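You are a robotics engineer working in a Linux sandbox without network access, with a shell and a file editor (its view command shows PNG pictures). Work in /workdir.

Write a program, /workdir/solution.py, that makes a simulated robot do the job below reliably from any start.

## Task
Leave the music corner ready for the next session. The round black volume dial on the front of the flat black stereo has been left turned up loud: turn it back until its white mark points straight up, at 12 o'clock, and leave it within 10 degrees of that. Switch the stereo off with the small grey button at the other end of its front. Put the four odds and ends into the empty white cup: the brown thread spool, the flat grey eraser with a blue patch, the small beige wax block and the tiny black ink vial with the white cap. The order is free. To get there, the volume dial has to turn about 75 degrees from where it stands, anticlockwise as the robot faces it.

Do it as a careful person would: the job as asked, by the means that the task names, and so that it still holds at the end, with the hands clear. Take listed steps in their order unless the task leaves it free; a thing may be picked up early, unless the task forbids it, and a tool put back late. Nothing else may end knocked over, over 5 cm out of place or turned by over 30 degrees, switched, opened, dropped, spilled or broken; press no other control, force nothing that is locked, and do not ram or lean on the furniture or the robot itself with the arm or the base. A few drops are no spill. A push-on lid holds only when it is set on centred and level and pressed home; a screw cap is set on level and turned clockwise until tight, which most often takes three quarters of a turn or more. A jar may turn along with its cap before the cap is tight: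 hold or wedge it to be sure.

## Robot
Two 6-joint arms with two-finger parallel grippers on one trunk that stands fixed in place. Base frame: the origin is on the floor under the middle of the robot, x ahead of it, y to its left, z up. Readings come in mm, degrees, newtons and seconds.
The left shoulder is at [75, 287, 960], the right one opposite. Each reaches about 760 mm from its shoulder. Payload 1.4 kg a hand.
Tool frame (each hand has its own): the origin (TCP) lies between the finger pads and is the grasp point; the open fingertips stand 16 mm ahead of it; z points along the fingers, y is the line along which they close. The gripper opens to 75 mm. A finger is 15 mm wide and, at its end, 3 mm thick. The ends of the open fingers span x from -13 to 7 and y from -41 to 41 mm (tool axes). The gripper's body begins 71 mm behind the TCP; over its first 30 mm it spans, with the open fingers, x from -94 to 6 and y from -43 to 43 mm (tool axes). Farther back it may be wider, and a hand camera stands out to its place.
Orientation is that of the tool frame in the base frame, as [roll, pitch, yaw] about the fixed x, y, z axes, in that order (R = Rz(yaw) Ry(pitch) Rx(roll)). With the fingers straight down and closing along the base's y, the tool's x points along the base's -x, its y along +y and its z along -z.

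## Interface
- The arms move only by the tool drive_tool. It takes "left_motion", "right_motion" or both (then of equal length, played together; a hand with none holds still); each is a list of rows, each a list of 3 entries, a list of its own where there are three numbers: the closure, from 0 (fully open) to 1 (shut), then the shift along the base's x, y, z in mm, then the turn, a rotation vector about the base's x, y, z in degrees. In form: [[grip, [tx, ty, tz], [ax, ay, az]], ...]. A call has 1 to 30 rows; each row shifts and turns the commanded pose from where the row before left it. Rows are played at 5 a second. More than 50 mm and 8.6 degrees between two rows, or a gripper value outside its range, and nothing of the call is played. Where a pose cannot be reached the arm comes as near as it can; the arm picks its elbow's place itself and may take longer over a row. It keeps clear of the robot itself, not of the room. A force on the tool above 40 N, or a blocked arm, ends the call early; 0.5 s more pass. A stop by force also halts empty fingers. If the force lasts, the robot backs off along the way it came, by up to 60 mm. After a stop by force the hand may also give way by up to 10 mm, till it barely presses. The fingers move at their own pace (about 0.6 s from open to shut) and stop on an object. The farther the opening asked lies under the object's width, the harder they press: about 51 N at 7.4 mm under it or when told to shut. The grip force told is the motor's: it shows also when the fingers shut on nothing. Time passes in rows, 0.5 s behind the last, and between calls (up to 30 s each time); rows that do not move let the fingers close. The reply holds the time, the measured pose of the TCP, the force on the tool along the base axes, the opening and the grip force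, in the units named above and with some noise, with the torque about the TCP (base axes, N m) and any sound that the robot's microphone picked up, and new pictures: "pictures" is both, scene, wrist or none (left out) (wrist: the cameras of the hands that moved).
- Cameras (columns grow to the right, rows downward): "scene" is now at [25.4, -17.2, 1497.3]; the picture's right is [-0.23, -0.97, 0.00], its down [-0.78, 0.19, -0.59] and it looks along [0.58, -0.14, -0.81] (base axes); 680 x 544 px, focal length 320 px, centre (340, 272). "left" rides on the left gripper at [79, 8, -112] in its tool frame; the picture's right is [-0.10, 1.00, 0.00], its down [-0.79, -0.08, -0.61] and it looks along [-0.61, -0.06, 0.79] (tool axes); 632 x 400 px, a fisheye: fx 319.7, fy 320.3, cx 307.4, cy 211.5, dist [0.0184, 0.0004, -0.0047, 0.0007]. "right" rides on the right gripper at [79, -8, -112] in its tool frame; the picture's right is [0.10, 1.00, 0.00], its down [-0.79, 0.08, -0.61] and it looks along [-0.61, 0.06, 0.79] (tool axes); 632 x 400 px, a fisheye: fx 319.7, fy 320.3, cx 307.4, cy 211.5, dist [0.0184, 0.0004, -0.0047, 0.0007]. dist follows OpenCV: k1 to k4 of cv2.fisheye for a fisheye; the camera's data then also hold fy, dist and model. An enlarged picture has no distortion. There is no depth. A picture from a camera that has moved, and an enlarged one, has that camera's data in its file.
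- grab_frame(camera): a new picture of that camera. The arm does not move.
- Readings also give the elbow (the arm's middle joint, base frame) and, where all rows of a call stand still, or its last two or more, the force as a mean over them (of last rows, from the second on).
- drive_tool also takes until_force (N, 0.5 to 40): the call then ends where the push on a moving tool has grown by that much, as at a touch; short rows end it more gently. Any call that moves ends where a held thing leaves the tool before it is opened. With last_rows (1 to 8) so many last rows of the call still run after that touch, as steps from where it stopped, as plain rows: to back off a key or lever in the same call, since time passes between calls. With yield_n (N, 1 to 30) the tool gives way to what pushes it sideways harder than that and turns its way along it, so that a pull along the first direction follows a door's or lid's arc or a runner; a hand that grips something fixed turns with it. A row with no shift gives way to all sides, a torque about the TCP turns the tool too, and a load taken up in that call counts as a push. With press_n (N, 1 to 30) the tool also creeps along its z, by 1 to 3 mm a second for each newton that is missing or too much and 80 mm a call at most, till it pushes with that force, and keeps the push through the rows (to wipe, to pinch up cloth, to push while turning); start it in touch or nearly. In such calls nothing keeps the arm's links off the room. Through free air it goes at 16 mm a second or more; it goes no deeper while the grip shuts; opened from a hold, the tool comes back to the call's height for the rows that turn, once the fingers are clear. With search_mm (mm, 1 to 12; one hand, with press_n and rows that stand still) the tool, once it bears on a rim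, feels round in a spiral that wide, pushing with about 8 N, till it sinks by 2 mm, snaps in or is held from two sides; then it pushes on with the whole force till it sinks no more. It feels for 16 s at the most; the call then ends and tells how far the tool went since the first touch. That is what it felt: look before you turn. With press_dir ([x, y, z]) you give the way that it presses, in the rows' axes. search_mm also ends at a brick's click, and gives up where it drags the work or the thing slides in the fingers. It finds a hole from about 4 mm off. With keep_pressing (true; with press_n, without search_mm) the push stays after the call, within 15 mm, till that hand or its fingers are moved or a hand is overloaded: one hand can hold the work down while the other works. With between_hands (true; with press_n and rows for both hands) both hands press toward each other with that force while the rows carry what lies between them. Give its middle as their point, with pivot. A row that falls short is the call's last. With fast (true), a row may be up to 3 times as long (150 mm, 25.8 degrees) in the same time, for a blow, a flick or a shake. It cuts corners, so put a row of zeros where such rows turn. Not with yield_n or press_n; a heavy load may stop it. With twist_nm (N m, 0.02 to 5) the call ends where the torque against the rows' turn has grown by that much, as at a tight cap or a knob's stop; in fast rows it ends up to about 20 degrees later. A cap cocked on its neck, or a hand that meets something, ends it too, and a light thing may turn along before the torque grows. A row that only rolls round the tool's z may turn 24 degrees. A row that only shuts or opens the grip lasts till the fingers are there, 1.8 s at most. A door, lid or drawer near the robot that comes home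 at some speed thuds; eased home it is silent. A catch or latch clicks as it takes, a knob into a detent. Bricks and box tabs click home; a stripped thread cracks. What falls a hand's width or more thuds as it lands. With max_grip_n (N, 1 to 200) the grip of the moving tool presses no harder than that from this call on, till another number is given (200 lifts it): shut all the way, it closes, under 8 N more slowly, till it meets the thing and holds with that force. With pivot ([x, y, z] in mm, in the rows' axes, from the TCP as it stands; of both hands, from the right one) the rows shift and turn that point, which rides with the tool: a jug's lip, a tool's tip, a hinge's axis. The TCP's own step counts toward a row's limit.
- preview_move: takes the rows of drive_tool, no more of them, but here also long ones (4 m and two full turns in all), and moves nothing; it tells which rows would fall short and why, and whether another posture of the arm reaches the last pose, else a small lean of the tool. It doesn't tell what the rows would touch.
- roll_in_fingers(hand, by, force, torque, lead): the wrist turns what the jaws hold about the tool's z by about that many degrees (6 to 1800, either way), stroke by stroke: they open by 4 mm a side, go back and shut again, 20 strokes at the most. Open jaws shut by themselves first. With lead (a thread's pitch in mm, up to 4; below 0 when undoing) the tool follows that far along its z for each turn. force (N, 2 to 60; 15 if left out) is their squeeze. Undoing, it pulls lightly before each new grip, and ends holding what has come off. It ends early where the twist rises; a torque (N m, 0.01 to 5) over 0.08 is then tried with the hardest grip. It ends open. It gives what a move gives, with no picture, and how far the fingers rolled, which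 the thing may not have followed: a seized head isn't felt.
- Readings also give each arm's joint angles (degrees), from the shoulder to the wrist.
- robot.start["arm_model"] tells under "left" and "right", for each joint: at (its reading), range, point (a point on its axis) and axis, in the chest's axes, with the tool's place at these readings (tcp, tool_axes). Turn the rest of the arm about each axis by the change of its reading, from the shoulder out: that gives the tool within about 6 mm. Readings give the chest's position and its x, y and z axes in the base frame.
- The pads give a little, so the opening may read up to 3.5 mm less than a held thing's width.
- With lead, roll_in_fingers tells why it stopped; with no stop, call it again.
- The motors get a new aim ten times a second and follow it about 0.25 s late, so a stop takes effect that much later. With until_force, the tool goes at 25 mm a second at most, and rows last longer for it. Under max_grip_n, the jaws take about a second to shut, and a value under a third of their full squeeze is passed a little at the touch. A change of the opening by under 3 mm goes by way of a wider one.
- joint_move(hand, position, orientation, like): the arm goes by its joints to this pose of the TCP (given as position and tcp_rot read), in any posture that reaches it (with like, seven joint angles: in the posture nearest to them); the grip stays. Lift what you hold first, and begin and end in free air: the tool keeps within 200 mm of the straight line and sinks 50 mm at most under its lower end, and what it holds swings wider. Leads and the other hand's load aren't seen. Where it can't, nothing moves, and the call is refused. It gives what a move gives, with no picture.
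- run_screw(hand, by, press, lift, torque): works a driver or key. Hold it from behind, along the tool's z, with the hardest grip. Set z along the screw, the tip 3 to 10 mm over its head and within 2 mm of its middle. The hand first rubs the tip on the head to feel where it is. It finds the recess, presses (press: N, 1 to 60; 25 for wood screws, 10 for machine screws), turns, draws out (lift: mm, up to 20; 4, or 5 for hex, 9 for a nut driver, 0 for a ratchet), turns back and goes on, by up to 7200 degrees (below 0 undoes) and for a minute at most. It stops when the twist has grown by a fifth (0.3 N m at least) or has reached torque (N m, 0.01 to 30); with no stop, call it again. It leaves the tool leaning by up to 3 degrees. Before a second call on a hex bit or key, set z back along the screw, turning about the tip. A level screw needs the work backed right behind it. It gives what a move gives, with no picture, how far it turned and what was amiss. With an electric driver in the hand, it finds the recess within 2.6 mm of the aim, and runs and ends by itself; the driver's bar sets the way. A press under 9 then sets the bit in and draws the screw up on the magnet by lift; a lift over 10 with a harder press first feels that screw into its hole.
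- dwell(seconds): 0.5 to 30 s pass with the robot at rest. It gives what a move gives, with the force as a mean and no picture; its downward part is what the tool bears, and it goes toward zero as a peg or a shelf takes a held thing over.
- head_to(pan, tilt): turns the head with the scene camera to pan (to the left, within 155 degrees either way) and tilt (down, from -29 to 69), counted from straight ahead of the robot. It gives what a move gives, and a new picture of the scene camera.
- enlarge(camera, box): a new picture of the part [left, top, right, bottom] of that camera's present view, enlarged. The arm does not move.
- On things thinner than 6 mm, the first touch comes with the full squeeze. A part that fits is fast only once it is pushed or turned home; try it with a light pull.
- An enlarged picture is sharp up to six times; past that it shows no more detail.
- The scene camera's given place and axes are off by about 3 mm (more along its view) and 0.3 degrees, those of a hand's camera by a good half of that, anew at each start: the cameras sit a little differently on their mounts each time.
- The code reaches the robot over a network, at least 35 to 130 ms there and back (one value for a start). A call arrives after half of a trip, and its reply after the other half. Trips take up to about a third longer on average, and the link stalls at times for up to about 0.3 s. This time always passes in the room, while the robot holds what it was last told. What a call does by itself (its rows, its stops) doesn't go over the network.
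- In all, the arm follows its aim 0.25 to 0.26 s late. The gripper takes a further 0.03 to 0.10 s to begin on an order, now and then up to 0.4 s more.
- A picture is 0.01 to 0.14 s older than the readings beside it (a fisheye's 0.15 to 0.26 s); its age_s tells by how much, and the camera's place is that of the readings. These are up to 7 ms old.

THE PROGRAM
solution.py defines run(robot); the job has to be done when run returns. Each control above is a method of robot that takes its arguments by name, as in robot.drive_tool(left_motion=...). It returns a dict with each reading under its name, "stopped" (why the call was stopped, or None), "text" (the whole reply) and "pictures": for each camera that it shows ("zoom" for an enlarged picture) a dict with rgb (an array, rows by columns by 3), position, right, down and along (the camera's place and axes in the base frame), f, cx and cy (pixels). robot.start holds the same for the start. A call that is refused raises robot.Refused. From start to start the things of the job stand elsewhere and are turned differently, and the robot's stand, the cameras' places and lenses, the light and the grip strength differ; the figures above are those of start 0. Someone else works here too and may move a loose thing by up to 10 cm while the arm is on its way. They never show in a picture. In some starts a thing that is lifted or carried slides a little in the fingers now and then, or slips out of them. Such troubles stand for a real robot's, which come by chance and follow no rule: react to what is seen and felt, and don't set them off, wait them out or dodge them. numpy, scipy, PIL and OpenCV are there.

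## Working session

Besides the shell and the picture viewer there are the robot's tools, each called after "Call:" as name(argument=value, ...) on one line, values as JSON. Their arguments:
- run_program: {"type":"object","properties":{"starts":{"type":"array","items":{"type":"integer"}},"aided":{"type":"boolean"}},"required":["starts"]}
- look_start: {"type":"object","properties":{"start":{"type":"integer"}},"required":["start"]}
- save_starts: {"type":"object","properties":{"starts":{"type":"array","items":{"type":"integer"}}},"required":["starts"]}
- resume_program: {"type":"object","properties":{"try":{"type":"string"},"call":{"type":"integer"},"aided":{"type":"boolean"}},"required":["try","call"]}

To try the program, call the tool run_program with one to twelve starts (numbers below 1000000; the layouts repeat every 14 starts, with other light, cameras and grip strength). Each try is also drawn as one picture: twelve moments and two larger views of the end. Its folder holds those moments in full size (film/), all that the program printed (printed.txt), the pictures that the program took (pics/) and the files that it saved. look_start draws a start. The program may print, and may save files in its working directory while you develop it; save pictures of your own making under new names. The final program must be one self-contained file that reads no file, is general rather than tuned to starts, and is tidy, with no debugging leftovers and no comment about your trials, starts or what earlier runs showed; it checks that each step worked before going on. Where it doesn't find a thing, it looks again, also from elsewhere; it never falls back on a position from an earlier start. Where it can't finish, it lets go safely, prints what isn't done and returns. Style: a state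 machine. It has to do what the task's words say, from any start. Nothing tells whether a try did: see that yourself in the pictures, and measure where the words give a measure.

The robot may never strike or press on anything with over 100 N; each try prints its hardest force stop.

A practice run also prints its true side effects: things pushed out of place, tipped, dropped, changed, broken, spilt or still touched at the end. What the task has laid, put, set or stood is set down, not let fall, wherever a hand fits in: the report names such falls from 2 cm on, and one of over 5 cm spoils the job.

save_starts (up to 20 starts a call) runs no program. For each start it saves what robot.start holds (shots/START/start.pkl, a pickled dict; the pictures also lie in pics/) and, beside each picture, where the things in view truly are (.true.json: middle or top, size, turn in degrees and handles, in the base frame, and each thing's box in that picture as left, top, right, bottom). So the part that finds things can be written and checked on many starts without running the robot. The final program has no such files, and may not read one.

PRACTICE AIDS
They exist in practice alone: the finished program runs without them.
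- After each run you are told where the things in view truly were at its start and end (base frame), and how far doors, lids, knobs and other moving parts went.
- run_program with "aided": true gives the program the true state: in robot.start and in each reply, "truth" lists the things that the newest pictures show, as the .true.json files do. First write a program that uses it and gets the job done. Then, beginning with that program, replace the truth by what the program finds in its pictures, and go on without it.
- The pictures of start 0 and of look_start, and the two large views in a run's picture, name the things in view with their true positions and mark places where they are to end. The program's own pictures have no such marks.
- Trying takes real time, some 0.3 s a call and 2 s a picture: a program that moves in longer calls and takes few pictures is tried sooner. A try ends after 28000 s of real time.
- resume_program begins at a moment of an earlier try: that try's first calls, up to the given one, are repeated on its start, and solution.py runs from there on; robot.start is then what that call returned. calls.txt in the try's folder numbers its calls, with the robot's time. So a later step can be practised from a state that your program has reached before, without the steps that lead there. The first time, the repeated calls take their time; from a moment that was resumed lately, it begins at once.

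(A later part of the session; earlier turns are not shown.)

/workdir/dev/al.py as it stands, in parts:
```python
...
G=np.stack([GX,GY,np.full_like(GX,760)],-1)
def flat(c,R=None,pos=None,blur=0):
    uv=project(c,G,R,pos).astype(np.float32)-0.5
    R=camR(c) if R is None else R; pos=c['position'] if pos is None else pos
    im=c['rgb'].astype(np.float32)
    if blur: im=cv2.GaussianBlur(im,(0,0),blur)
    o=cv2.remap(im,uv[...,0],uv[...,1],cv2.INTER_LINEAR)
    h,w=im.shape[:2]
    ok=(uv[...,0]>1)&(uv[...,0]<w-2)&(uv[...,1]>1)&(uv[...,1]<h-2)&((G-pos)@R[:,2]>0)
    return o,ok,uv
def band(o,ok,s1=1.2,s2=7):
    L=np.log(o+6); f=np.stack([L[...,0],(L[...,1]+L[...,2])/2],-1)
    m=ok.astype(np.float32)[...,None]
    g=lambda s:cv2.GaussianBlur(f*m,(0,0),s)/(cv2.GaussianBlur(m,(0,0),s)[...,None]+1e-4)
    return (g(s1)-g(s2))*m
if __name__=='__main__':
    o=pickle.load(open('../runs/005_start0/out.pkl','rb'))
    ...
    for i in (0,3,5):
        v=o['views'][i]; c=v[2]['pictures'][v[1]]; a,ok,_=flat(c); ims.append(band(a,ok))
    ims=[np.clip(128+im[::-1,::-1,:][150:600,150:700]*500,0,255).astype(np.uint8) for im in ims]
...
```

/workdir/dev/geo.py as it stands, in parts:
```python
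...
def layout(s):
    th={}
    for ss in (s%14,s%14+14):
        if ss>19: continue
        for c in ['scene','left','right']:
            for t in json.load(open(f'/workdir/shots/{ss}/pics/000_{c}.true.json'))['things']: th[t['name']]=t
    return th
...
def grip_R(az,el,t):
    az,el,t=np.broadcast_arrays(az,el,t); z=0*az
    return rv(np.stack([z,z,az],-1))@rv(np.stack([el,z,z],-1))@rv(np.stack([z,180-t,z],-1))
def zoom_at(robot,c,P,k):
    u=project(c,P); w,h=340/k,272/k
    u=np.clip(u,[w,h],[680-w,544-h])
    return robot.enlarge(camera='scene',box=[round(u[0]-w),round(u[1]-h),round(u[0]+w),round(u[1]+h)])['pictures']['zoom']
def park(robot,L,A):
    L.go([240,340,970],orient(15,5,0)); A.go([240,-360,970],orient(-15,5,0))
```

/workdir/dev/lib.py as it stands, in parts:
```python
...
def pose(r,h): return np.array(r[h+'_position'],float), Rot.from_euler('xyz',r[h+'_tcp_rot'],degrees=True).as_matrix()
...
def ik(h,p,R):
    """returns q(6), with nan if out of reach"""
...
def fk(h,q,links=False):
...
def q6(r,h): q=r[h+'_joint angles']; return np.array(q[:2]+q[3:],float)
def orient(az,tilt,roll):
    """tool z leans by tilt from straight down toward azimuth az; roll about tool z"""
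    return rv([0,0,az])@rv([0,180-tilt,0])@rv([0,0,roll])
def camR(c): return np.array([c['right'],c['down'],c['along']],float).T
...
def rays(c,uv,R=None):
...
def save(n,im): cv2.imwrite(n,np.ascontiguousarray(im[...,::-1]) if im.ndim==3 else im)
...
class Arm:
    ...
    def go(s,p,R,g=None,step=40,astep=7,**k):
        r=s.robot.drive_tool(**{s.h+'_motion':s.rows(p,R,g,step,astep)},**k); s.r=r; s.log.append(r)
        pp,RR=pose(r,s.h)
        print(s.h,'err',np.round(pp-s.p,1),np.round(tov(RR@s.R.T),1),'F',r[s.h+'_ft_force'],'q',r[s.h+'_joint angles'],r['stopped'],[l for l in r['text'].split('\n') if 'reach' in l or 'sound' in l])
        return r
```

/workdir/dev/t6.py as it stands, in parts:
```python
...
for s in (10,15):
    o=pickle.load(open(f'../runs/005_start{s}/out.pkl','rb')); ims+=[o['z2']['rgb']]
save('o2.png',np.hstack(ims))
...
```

View /workdir/dev/o.png

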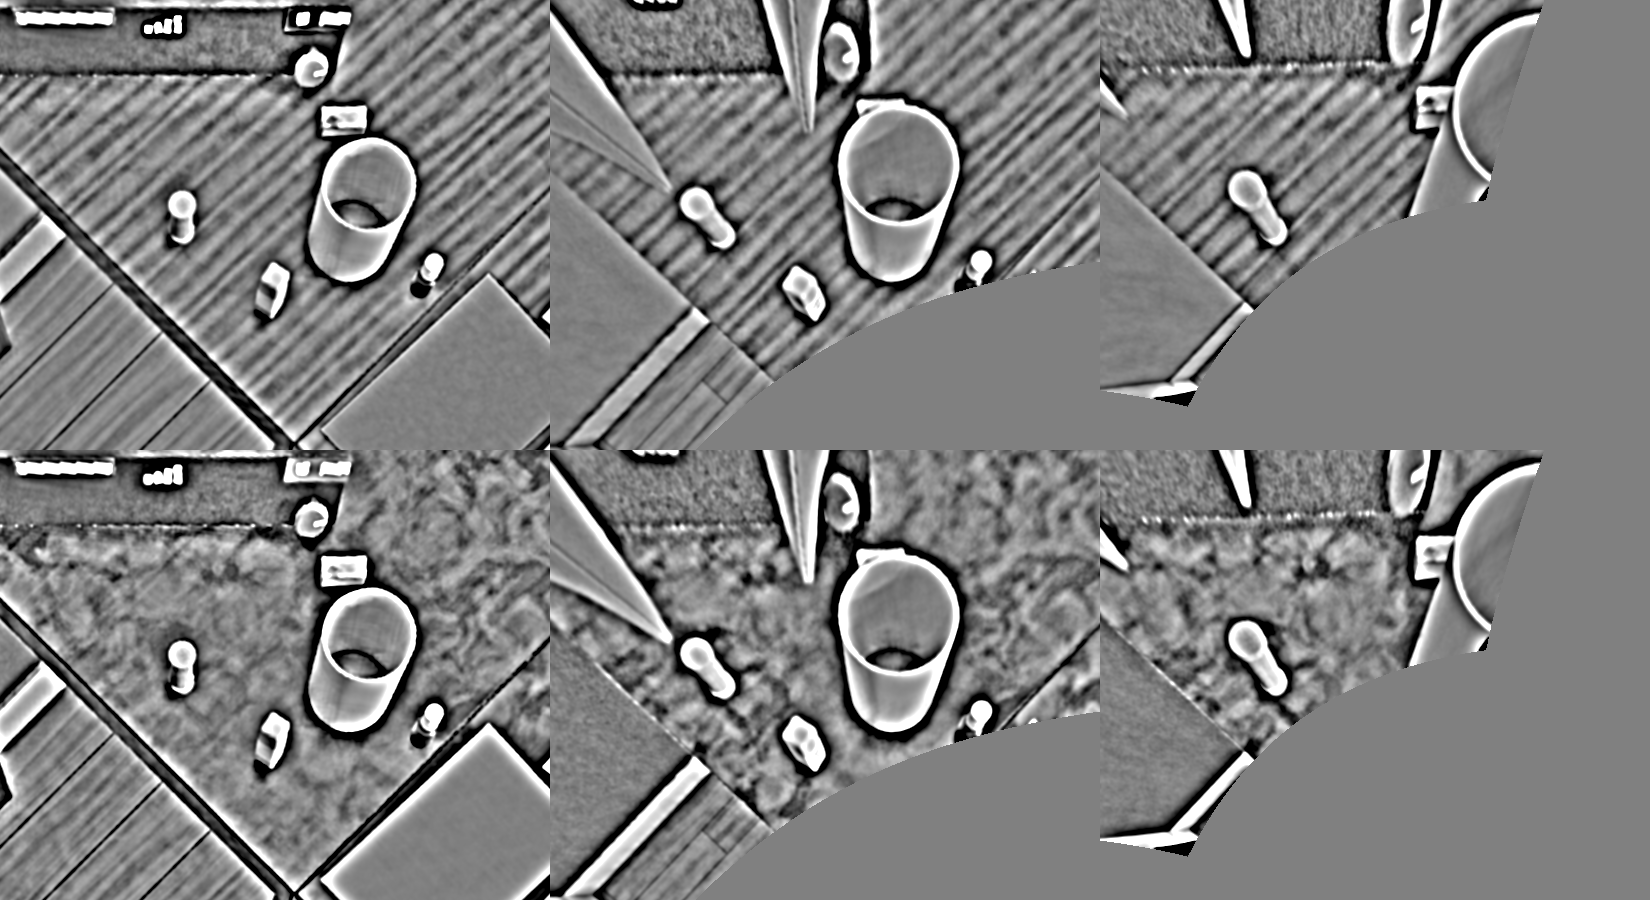

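```bash
cd /workdir/dev; cat > al2.py <<'EOF'
from al import *
import time
def grain(o,ok):
    f=band(o,ok,1.2,6)
    bad=cv2.dilate((np.abs(f).max(-1)>0.28).astype(np.uint8),np.ones((7,7),np.uint8))>0
    ok=ok&~bad
    f=band(o,ok,1.2,6)
    m=ok.astype(np.float32)[...,None]
    sd=np.sqrt(cv2.GaussianBlur(f*f,(0,0),20)/(cv2.GaussianBlur(m,(0,0),20)[...,None]+1e-3))+0.01
    return (np.clip(f/sd,-2.5,2.5)*m).astype(np.float32),ok
def locate(c,tcp,ref,x=None,verbose=False):
    x=np.zeros(6) if x is None else x.copy()
    R0,p0=camR(c),c['position']
    cam=lambda x:(rv(x[:3])@R0,tcp+x[3:]+rv(x[:3])@(p0-tcp))
    rng=np.random.default_rng(0)
    for rad,half,tol in ((30,18,4.),(10,16,2.),(4,16,1.2)):
        R,p=cam(x); o,ok,uv=flat(c,R,p,0.8)
        d=G-p; ok&=(-d[...,2]>0.25*np.linalg.norm(d,axis=-1))&(np.linalg.norm(d,axis=-1)<420)
        f,ok=grain(o,ok)
        cover=cv2.blur(ok.astype(np.float32),(2*half+1,)*2)
        U=[];W=[]
        m=half+rad
        for i in range(m,f.shape[0]-m-1,14):
            for j in range(m,f.shape[1]-m-1,14):
                if cover[i,j]<0.7: continue
                s=cv2.matchTemplate(ref[i-m:i+m+1,j-m:j+m+1],f[i-half:i+half+1,j-half:j+half+1],cv2.TM_CCOEFF_NORMED)
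                a,b=np.unravel_index(s.argmax(),s.shape)
                if s[a,b]<0.4 or not(0<a<2*rad and 0<b<2*rad): continue
                sub=lambda l,c_,r:0.5*(l-r)/(l-2*c_+r-1e-9)
                U.append(uv[i,j]+0.5); W.append(G[i,j]+[a-rad+sub(s[a-1,b],s[a,b],s[a+1,b]),b-rad+sub(s[a,b-1],s[a,b],s[a,b+1]),0])
        if len(U)<6: return x,0,0,0
        U,W=np.array(U,float),np.array(W); D=rays(c,U,np.eye(3))
        def err(x):
            R,p=cam(x); d=D@R.T; return (p+d*((760-p[2])/d[:,2:])-W)[:,:2]
        e=err(x); J=np.stack([(err(x+0.01*v)-e)/0.01 for v in np.eye(6)],-1)
        prior=np.diag(1/np.array([4,4,4,10,10,10.])**2)
        best=None
        for _ in range(400):
            k=rng.choice(len(U),3,replace=False); A=J[k].reshape(-1,6)
            dx=np.linalg.solve(A.T@A+prior,-A.T@e[k].ravel()-prior@x)
            sc=np.exp(-((e+J@dx)**2).sum(1)/(2*tol**2)).sum()
            if best is None or sc>best[0]: best=(sc,dx)
        x=x+best[1]
        for _ in range(6):
            e=err(x); w=1/(1+(e**2).sum(1)/(tol/2)**2)**2
            A=(J*w[:,None,None]).reshape(-1,6); Hs=A.T@J.reshape(-1,6)+prior
            x=x-np.linalg.solve(Hs,A.T@e.ravel()+prior@x)
        e=np.linalg.norm(err(x),axis=1); n=(e<tol).sum()
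        if verbose: print('    ',len(U),n,x)
    return x,n,len(U),np.sqrt(np.diag(np.linalg.inv(Hs)))
if __name__=='__main__':
  np.set_printoptions(precision=1,suppress=True,linewidth=200)
  for s in (0,10,15):
    o=pickle.load(open(f'../runs/005_start{s}/out.pkl','rb'))
    a,ok,_=flat(o['z2']); b,ok2,_=flat(o['z3'],blur=0.6); ref,_=grain(a,ok); f2,_=grain(b,ok2); ref[ok2]=f2[ok2]
    for n,h,r in o['views']:
        t=time.time(); p,R=pose(r,h); x,ni,nu,sd=locate(r['pictures'][h],p,ref)
        q=q6(r,h); dq=ik(h,p+x[3:],rv(x[:3])@R)-ik(h,p,R)
        print(s,n[:5],x,'tool',R.T@x[:3],ni,nu,np.round(np.max(sd),1),'dq',dq)
EOF
time python3 al2.py
```

```text
0 wax b [-0.2 -0.1 -1.8  3.3 -4.1 -2.7] tool [0.8 0.  1.6] 198 254 0.5 dq [-0.5  0.4 -0.  -0.4  0.6  1.1]
0 wax b [-0.2 -0.  -1.8  3.5 -4.4 -2.1] tool [0.8 0.1 1.6] 186 247 0.3 dq [-0.6  0.5 -0.4 -0.1  0.6  1. ]
0 threa [-0.   0.4 -1.6  3.4 -4.2 -2.8] tool [0.8 0.3 1.4] 180 225 0.4 dq [-0.5  0.6 -0.6  0.3  0.5  1. ]
0 threa [ 0.1  0.4 -1.6  3.2 -5.  -2.3] tool [0.8 0.3 1.4] 181 229 0.3 dq [-0.6  0.5 -0.5  0.3  0.4  1. ]
0 ink v [ 0.1 -0.5 -1.3  2.5 -3.4 -3.3] tool [ 0.1 -0.4  1.3] 243 304 0.3 dq [-0.5  0.2  0.5 -1.1  0.2  0.8]
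0 ink v [ 0.1 -0.6 -1.3  3.  -3.2 -2.5] tool [ 0.1 -0.5  1.4] 266 322 0.2 dq [-0.5  0.3  0.2 -0.9  0.2  0.9]
0 mixin [ 0.1 -0.  -1.8  2.9 -4.5 -2.2] tool [ 0.7 -0.   1.6] 283 340 0.3 dq [-0.5  0.5 -0.2 -0.3  0.5  1.1]
0 mixin [ 0.2  0.1 -1.7  3.1 -4.9 -1.8] tool [0.7 0.  1.6] 323 379 0.2 dq [-0.6  0.6 -0.5 -0.   0.4  1. ]
0 erase [ 0.2  0.8 -1.3  1.9 -0.3 -1.8] tool [0.4 0.6 1.4] 220 256 0.3 dq [ 0.   1.6 -2.9  1.6  0.7  1.3]
0 erase [ 0.2  0.9 -1.3  2.2 -0.6 -2. ] tool [0.4 0.6 1.4] 264 336 0.2 dq [ 0.   1.5 -2.5  1.5  0.6  1.3]
0 butto [ 1.7  1.   2.6  4.9 -6.7 -4.8] tool [-3.1  1.2 -0.4] 108 161 0.4 dq [ 1.6  2.6 -4.3  3.3  4.2  1.7]
0 butto [  1.7   1.3   2.2   4.4 -10.6  -4.9] tool [-2.8  1.4 -0.2] 60 79 0.9 dq [ 1.8  3.3 -6.2  4.7  4.   1.5]
10 wax b [ 1.3 -0.5 -1.4 -1.6 -1.5  3.8] tool [-0.5 -0.8  1.7] 177 257 0.5 dq [-0.5 -1.3  1.2 -0.7 -0.7  1.2]
10 wax b [ 1.2 -0.5 -1.5 -1.3 -1.6  3. ] tool [-0.4 -0.9  1.7] 215 314 0.3 dq [-0.5 -1.3  1.5 -1.  -0.6  1.3]
10 threa [ 1.2  0.1 -1.1 -0.8 -1.3  1.6] tool [-0.3 -0.5  1.5] 167 217 0.5 dq [-0.3 -2.3  4.2 -2.4 -0.4  1.3]
10 threa [ 1.3  0.3 -0.7 -0.7 -2.2  0.6] tool [-0.6 -0.4  1.3] 106 162 0.5 dq [-0.5 -1.1  2.1 -1.4 -0.9  1. ]
10 ink v [ 1.2 -0.9 -1.2 -0.3  1.5  2.8] tool [-1.  -0.4  1.6] 240 307 0.3 dq [-0.2 -1.2  1.4 -1.1 -0.7  1.3]
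10 ink v [ 1.2 -1.  -1.2 -0.1  0.8  2.9] tool [-1.  -0.5  1.7] 264 344 0.2 dq [-0.2 -1.2  1.5 -1.3 -0.7  1.3]
10 mixin [ 1.3 -0.3 -1.2 -0.9 -2.4  2.9] tool [-0.4 -0.7  1.6] 209 259 0.4 dq [-0.5 -1.6  2.4 -1.5 -0.6  1.2]
10 mixin [ 1.3 -0.3 -1.2 -0.9 -2.4  2. ] tool [-0.4 -0.7  1.6] 256 302 0.2 dq [-0.5 -1.4  2.3 -1.6 -0.6  1.2]
10 erase [ 1.4 -0.3 -0.9 -0.5 -4.2  1.9] tool [-0.3 -0.8  1.4] 275 315 0.4 dq [-0.7 -2.9  5.6 -3.3 -1.   1. ]
10 erase [ 1.3 -0.3 -0.9 -1.6 -4.8  1. ] tool [-0.4 -0.8  1.4] 398 476 0.2 dq [-0.8 -1.1  2.1 -1.4 -1.1  0.9]
10 butto [-1.6 -1.   2.1 -6.3  5.1  3.4] tool [-0.6 -1.1 -2.5] 123 167 0.7 dq [-0.5 -2.4  4.3 -3.   0.3  2.2]
10 butto [-1.6 -1.1  1.8 -6.4  1.5  2.6] tool [-0.4 -1.2 -2.3] 57 83 0.9 dq [-0.1 -3.2  6.6 -4.6  0.4  2.2]
15 wax b [ 2.3  2.2 -5.  -0.9  5.4 -3.5] tool [-1.2  0.3  5.8] 224 264 0.6 dq [-0.4  1.  -0.8  0.1 -1.4  5.4]
15 wax b [ 2.3  2.2 -4.9 -0.7  4.9 -4.6] tool [-1.2  0.3  5.7] 189 237 0.4 dq [-0.5  1.1 -0.7 -0.1 -1.4  5.2]
15 threa [ 3.4  2.5 -3.3 -1.7  7.  -2.8] tool [-1.4  0.3  5.2] 179 235 0.4 dq [-0.2  0.9 -0.8  0.2 -1.5  5.1]
15 threa [ 3.3  2.6 -3.3 -0.6  5.9 -2.7] tool [-1.4  0.4  5.2] 221 273 0.2 dq [-0.3  1.  -1.2  0.5 -1.6  4.9]
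15 ink v [ 3.9 -0.4 -4.7  4.2  6.6 -1.6] tool [-1.9  0.9  5.7] 314 391 0.3 dq [-0.6  0.4 -0.1 -0.7 -2.3  5.1]
15 ink v [ 3.9 -0.5 -4.7  4.2  5.9 -1.2] tool [-2.   0.8  5.7] 370 448 0.2 dq [-0.7  0.3 -0.1 -0.8 -2.3  5. ]
15 mixin [ 3.3  2.  -4.4 -1.3  5.5 -1.7] tool [-1.4  0.2  5.7] 190 233 0.5 dq [-0.5  0.5 -0.2 -0.2 -1.7  5.2]
15 mixin [ 3.4  2.  -4.3 -0.9  4.9 -1.2] tool [-1.4  0.1  5.6] 178 222 0.4 dq [-0.6  0.4 -0.2 -0.2 -1.7  5.1]
15 erase [ 4.8  2.2 -2.9 -0.9  7.2  1.5] tool [-1.9 -0.9  5.7] 259 294 0.3 dq [-0.3  0.6 -1.   0.3 -2.2  5.5]
15 erase [ 4.8  2.2 -3.  -0.3  7.2  1.6] tool [-1.8 -0.8  5.7] 372 442 0.2 dq [-0.3  0.7 -1.2  0.4 -2.1  5.5]
15 butto [-1.7 -0.3  3.1 -2.2  7.1  4.5] tool [-1.3 -0.4 -3.3] 116 140 0.7 dq [-0.7 -1.2  1.1 -0.2  0.7  2.8]
15 butto [-1.8 -0.4  2.9 -2.4  4.3  3.1] tool [-1.1 -0.6 -3.2] 66 79 0.8 dq [-0.4 -1.1  1.7 -1.2  0.8  2.9]
real	5m41.960s
user	5m32.932s
sys	0m9.872s
```

```bash
cd /workdir; sed -i "s/^        print(s.h,'err'/        s.log.append((s.h,s.p.copy(),s.R.copy())); print(s.h,'err'/" dev/lib.py; cat > solution.py <<'EOF'
import sys; sys.path.insert(0,'/workdir/dev')
from geo import *
np.set_printoptions(precision=1,suppress=True)
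def run(robot):
    so=sys.stdout; sys.stdout=open('log.txt','w')
    log=[robot.start]; out=[]
    A=Arm(robot,'right',log)
    rng=np.random.default_rng(1)
    for P,R in (([560,-150,900],grip_R(15,0,30)),([690,-200,900],grip_R(40,0,55))):
        A.go(P,R); q0=ik('right',A.p,A.R); q=q0.copy()
        for i in range(40):
            q=q+rng.normal(size=6)*(0.5 if i%8<5 else 2.0)*[1,.6,1,1,1,1]-0.2*(q-q0)
            r=A.go(*fk('right',q)); out.append((q.copy(),ik('right',*pose(r,'right')),q6(r,'right'),r['right_ft_force'],r['right_moment'],r['clock']))
            if i%10==9:
                r=robot.dwell(seconds=2); out.append((q.copy(),ik('right',*pose(r,'right')),q6(r,'right'),r['right_ft_force'],r['right_moment'],r['clock']))
    pickle.dump(out,open('out.pkl','wb'))
    r=robot.preview_move(right_motion=[[0,[10,0,0],[0,0,0]],[0,[100,0,0],[0,0,0]]]); print(r)
    r=robot.joint_move(hand='right',position=[560,-150,930],orientation=list(Rot.from_matrix(grip_R(15,0,30)).as_euler('xyz',degrees=True))); print(r['text'])
    sys.stdout.close(); sys.stdout=so
EOF
```

```text
(no output)
```

Call:
run_program(starts=[1], aided=true)

```text
start 1: the program ran to its end; ended at 92 s after 92 calls; force stops 0; side effects: none; picture: runs/006_start1/film.png
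truly, at the start (base frame, mm): thread spool middle [530.0, 7.0, 778.0], turned -45.0 degrees; mixing cup middle [419.0, -93.0, 796.0], turned -135.0 degrees; eraser middle [640.0, -203.0, 766.0], turned 166.0 degrees; wax block middle [445.0, 4.0, 783.0], turned -66.0 degrees; ink vial middle [474.0, -233.0, 777.0], turned -45.0 degrees; volume dial middle [670.0, -118.0, 786.0], turned to 75.0 degrees (shut -120.0, open 120.0); stereo power button middle [679.0, 227.0, 786.0], slid to -0.0 (shut 0.0, open 4.0); craft foam sheet middle [354.0, -269.0, 761.0]; vial cap middle [474.0, -233.0, 793.0], turned -45.0 degrees; craft foam sheet middle [233.0, -389.0, 761.0]
truly, at the end (base frame, mm): thread spool middle [530.0, 7.0, 778.0], turned -45.0 degrees; mixing cup middle [419.0, -93.0, 796.0], turned -135.0 degrees; eraser middle [640.0, -203.0, 766.0], turned 166.0 degrees; wax block middle [445.0, 4.0, 783.0], turned -66.0 degrees; ink vial middle [474.0, -233.0, 777.0], turned -45.0 degrees; volume dial middle [670.0, -118.0, 786.0], turned to 75.0 degrees (shut -120.0, open 120.0); stereo power button middle [679.0, 227.0, 786.0], slid to -0.0 (shut 0.0, open 4.0); vial cap middle [474.0, -233.0, 793.0], turned -45.0 degrees; craft foam sheet middle [354.0, -269.0, 761.0]; blank pulpboard coaster middle [449.0, -421.0, 761.0], turned -40.0 degrees; stereo receiver middle [809.0, 53.0, 796.0], turned -90.0 degrees; paint bottle middle [653.0, -538.0, 944.0], turned -17.0 degrees; paint bottle middle [587.0, -550.0, 945.0], turned -17.0 degrees; gesso jar middle [723.0, -523.0, 960.0], turned -17.0 degrees; bottle cap middle [653.0, -538.0, 1017.0], turned -17.0 degrees; jar lid middle [714.0, -530.0, 925.0], turned -17.0 degrees
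truly, parts that move: volume dial turns from -120 (shut) to 120 (open) degrees: 75 at the start, 75 to 75 on the way, 75 at the end; stereo power button slides from 0 (shut) to 4 (open) mm: -0 at the start, -0 to -0 on the way, -0 at the end
```

```bash
cd /workdir/dev; tail -n 24 ../runs/006_start1/log.txt | cut -c1-700 | grep -v "^left\|^chest\|^head"; tail -3 ../runs/006_start1/calls.txt; cat > t7.py <<'EOF'
from geo import *
np.set_printoptions(precision=2,suppress=True,linewidth=200)
o=pickle.load(open('../runs/006_start1/out.pkl','rb'))
C=np.array([x[0] for x in o]);M=np.array([x[1] for x in o]);Q=np.array([x[2] for x in o])
print('noise',(M-Q).std(0),(M-Q).mean(0))
im=np.full((600,1200,3),255,np.uint8)
for j in range(6):
    ox,oy=200+400*(j%3),150+300*(j//3)
    cv2.line(im,(ox-190,oy),(ox+190,oy),(200,200,200));cv2.line(im,(ox,oy-140),(ox,oy+140),(200,200,200))
    for k in (-1,-.5,.5,1): cv2.line(im,(ox-190,int(oy-k*100)),(ox+190,int(oy-k*100)),(235,235,235))
    for i in range(1,len(C)):
        if i==44: continue
        cv2.circle(im,(int(ox+np.clip(M[i,j]-M[i-1,j],-3,3)*60),int(oy-(C[i,j]-M[i,j])*100)),3,(255,0,0) if i<44 else (0,0,255),-1)
save('o.png',im)
for i in (9,20,31,53,64): print(C[i]-M[i],C[i+1]-M[i+1])
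EOF
python3 t7.py
```

```text
right err [-1.9 -1.  -3.3] [-0.2  0.4 -0.4] F [1.1, -0.7, -0.1] q [7.0, 57.1, 0.0, 54.0, 21.8, 63.3, -23.1] None []
right err [-2.4  4.  -0.7] [-0.   0.3 -0.1] F [9.2, 1.1, 1.2] q [6.2, 57.0, 0.0, 54.5, 20.2, 62.7, -26.0] None []
right err [-1.3  3.4  3.9] [ 0.4 -0.4  0.3] F [4.4, 1.1, 0.2] q [6.0, 57.0, 0.0, 55.2, 20.4, 62.9, -26.9] None []
{'stopped': None, 'text': 'right hand would fall short: row 2 (row 2: the arm is stretched; short by 76.0 mm and 0.0 degrees; no clear posture reaches the last pose from here)', 'right hand would fall short': 'row 2 (row 2: the arm is stretched; short by 76.0 mm and 0.0 degrees; no clear posture reaches the last pose from here)', 'truth': [{'name': 'thread spool', 'centre': [530.0, 7.0, 778.0], 'size': [26.0, 26.0, 36.0], 'yaw': -45.0, 'tilt': 0, 'foot_top_z': [760.0, 796.0]}, {'name': 'mixing cup', 'centre': [419.0, -93.0, 796.0], 'size': [84.0, 83.0, 72.0], 'yaw': -135.0, 'tilt': 0, 'foot_top_z': [760.0, 832.0]}, {'name': 'eraser', 'centre': [640.0, -203.0, 766.0], 'size': [22.0, 45.0, 12.
clock: 92.4
right_position: [563.1, -146.0, 932.7]
right_tcp_rot: [179.7, 30.8, -164.4]
right_ft_force: [6.9, 3.4, 1.7]
right_moment: [0.05, -0.09, 0.1]
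right_opening: 75.0
right_grasp_force: 0.1
right_joint angles: [17.0, 39.7, 0.0, 64.4, 45.1, 90.4, 1.2]
right_elbow: [239.3, -246.8, 1163.0]
90 91.3 s dwell
91 91.4 s preview_move
92 92.4 s joint_move
noise [0.03 0.05 0.1  0.09 0.05 0.04] [-0.01  0.   -0.01 -0.   -0.01 -0.  ]
[ 0.02  0.22 -0.16 -0.03 -0.32 -0.19] [ 0.01  0.24 -0.24  0.03 -0.32 -0.19]
[-0.36  0.55 -0.01  0.02 -0.28  0.44] [-0.3   0.53 -0.05  0.07 -0.3   0.4 ]
[-0.12  0.88 -0.74 -0.1   0.26  0.14] [-0.09  0.87 -0.77 -0.06  0.23  0.08]
[-0.15  0.71 -0.6   0.41  0.58  0.29] [-0.15  0.58 -0.34  0.15  0.55  0.31]
[ 0.21 -0.45  0.41 -0.17  0.33  0.23] [ 0.22 -0.46  0.36 -0.11  0.34  0.24]
```

View /workdir/dev/o.png

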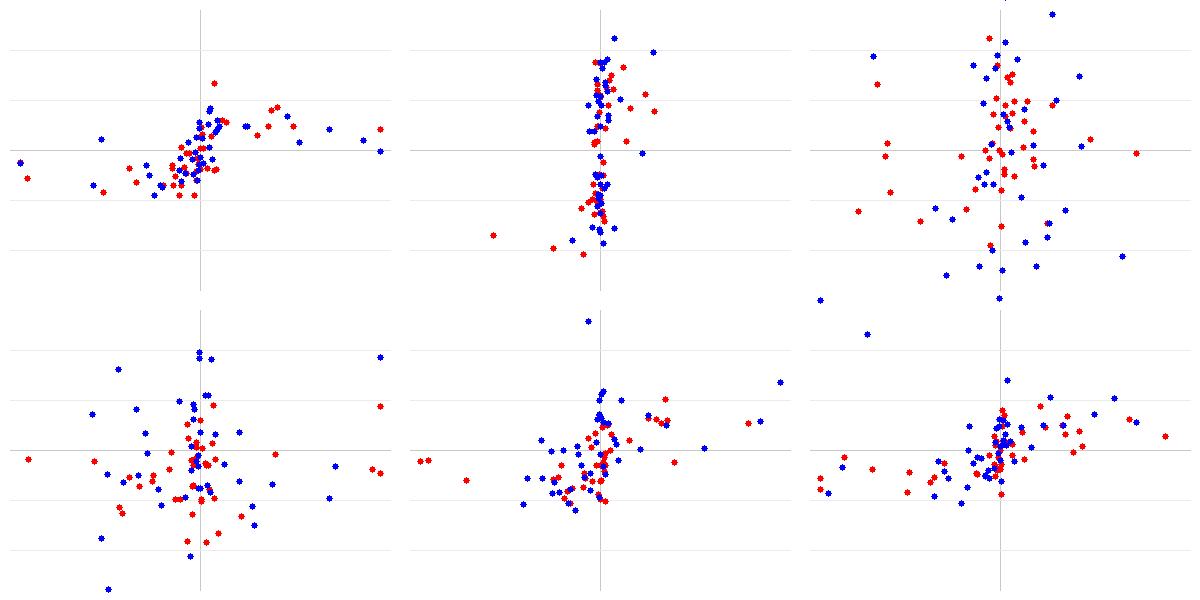

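```bash
cd /workdir
cat > solution.py <<'EOF'
import sys; sys.path.insert(0,'/workdir/dev')
from geo import *
np.set_printoptions(precision=1,suppress=True)
def run(robot):
    so=sys.stdout; sys.stdout=open('log.txt','w')
    log=[robot.start]; out={}
    L=Arm(robot,'left',log); A=Arm(robot,'right',log)
    park(robot,L,A)
    r=robot.head_to(pan=-7,tilt=52); c=r['pictures']['scene']
    T={t['name']:t for t in r['truth']}
    out['truth']=T; out['scene']=c
    out['z2']=zoom_at(robot,c,[580,-70,760],c['f']**-1*700)
    out['z3']=zoom_at(robot,c,[570,-150,760],c['f']**-1*1150)
    out['dial']=zoom_at(robot,c,T['volume dial']['centre'],6)
    out['button']=zoom_at(robot,c,T['stereo power button']['centre'],6)
    out['z6']=zoom_at(robot,c,T['mixing cup']['centre'],6)
    out['views']=[]
    for n,tilt,daz in (('thread spool',36,0),('wax block',20,0),('ink vial',20,-30)):
        P=np.array(T[n]['centre']); az=np.degrees(np.arctan2(P[1]+300,P[0]-60))+daz
        R=grip_R(az,0,tilt)
        p=np.array([P[0],P[1],885])-[20*np.cos(np.radians(az)),20*np.sin(np.radians(az)),0]
        r=A.go(p,R,g=0.3); r=A.go(p,R,pictures='wrist'); out['views'].append((n,'right',r))
    pickle.dump(out,open('out.pkl','wb'))
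    sys.stdout.close(); sys.stdout=so
EOF
```

```text
(no output)
```

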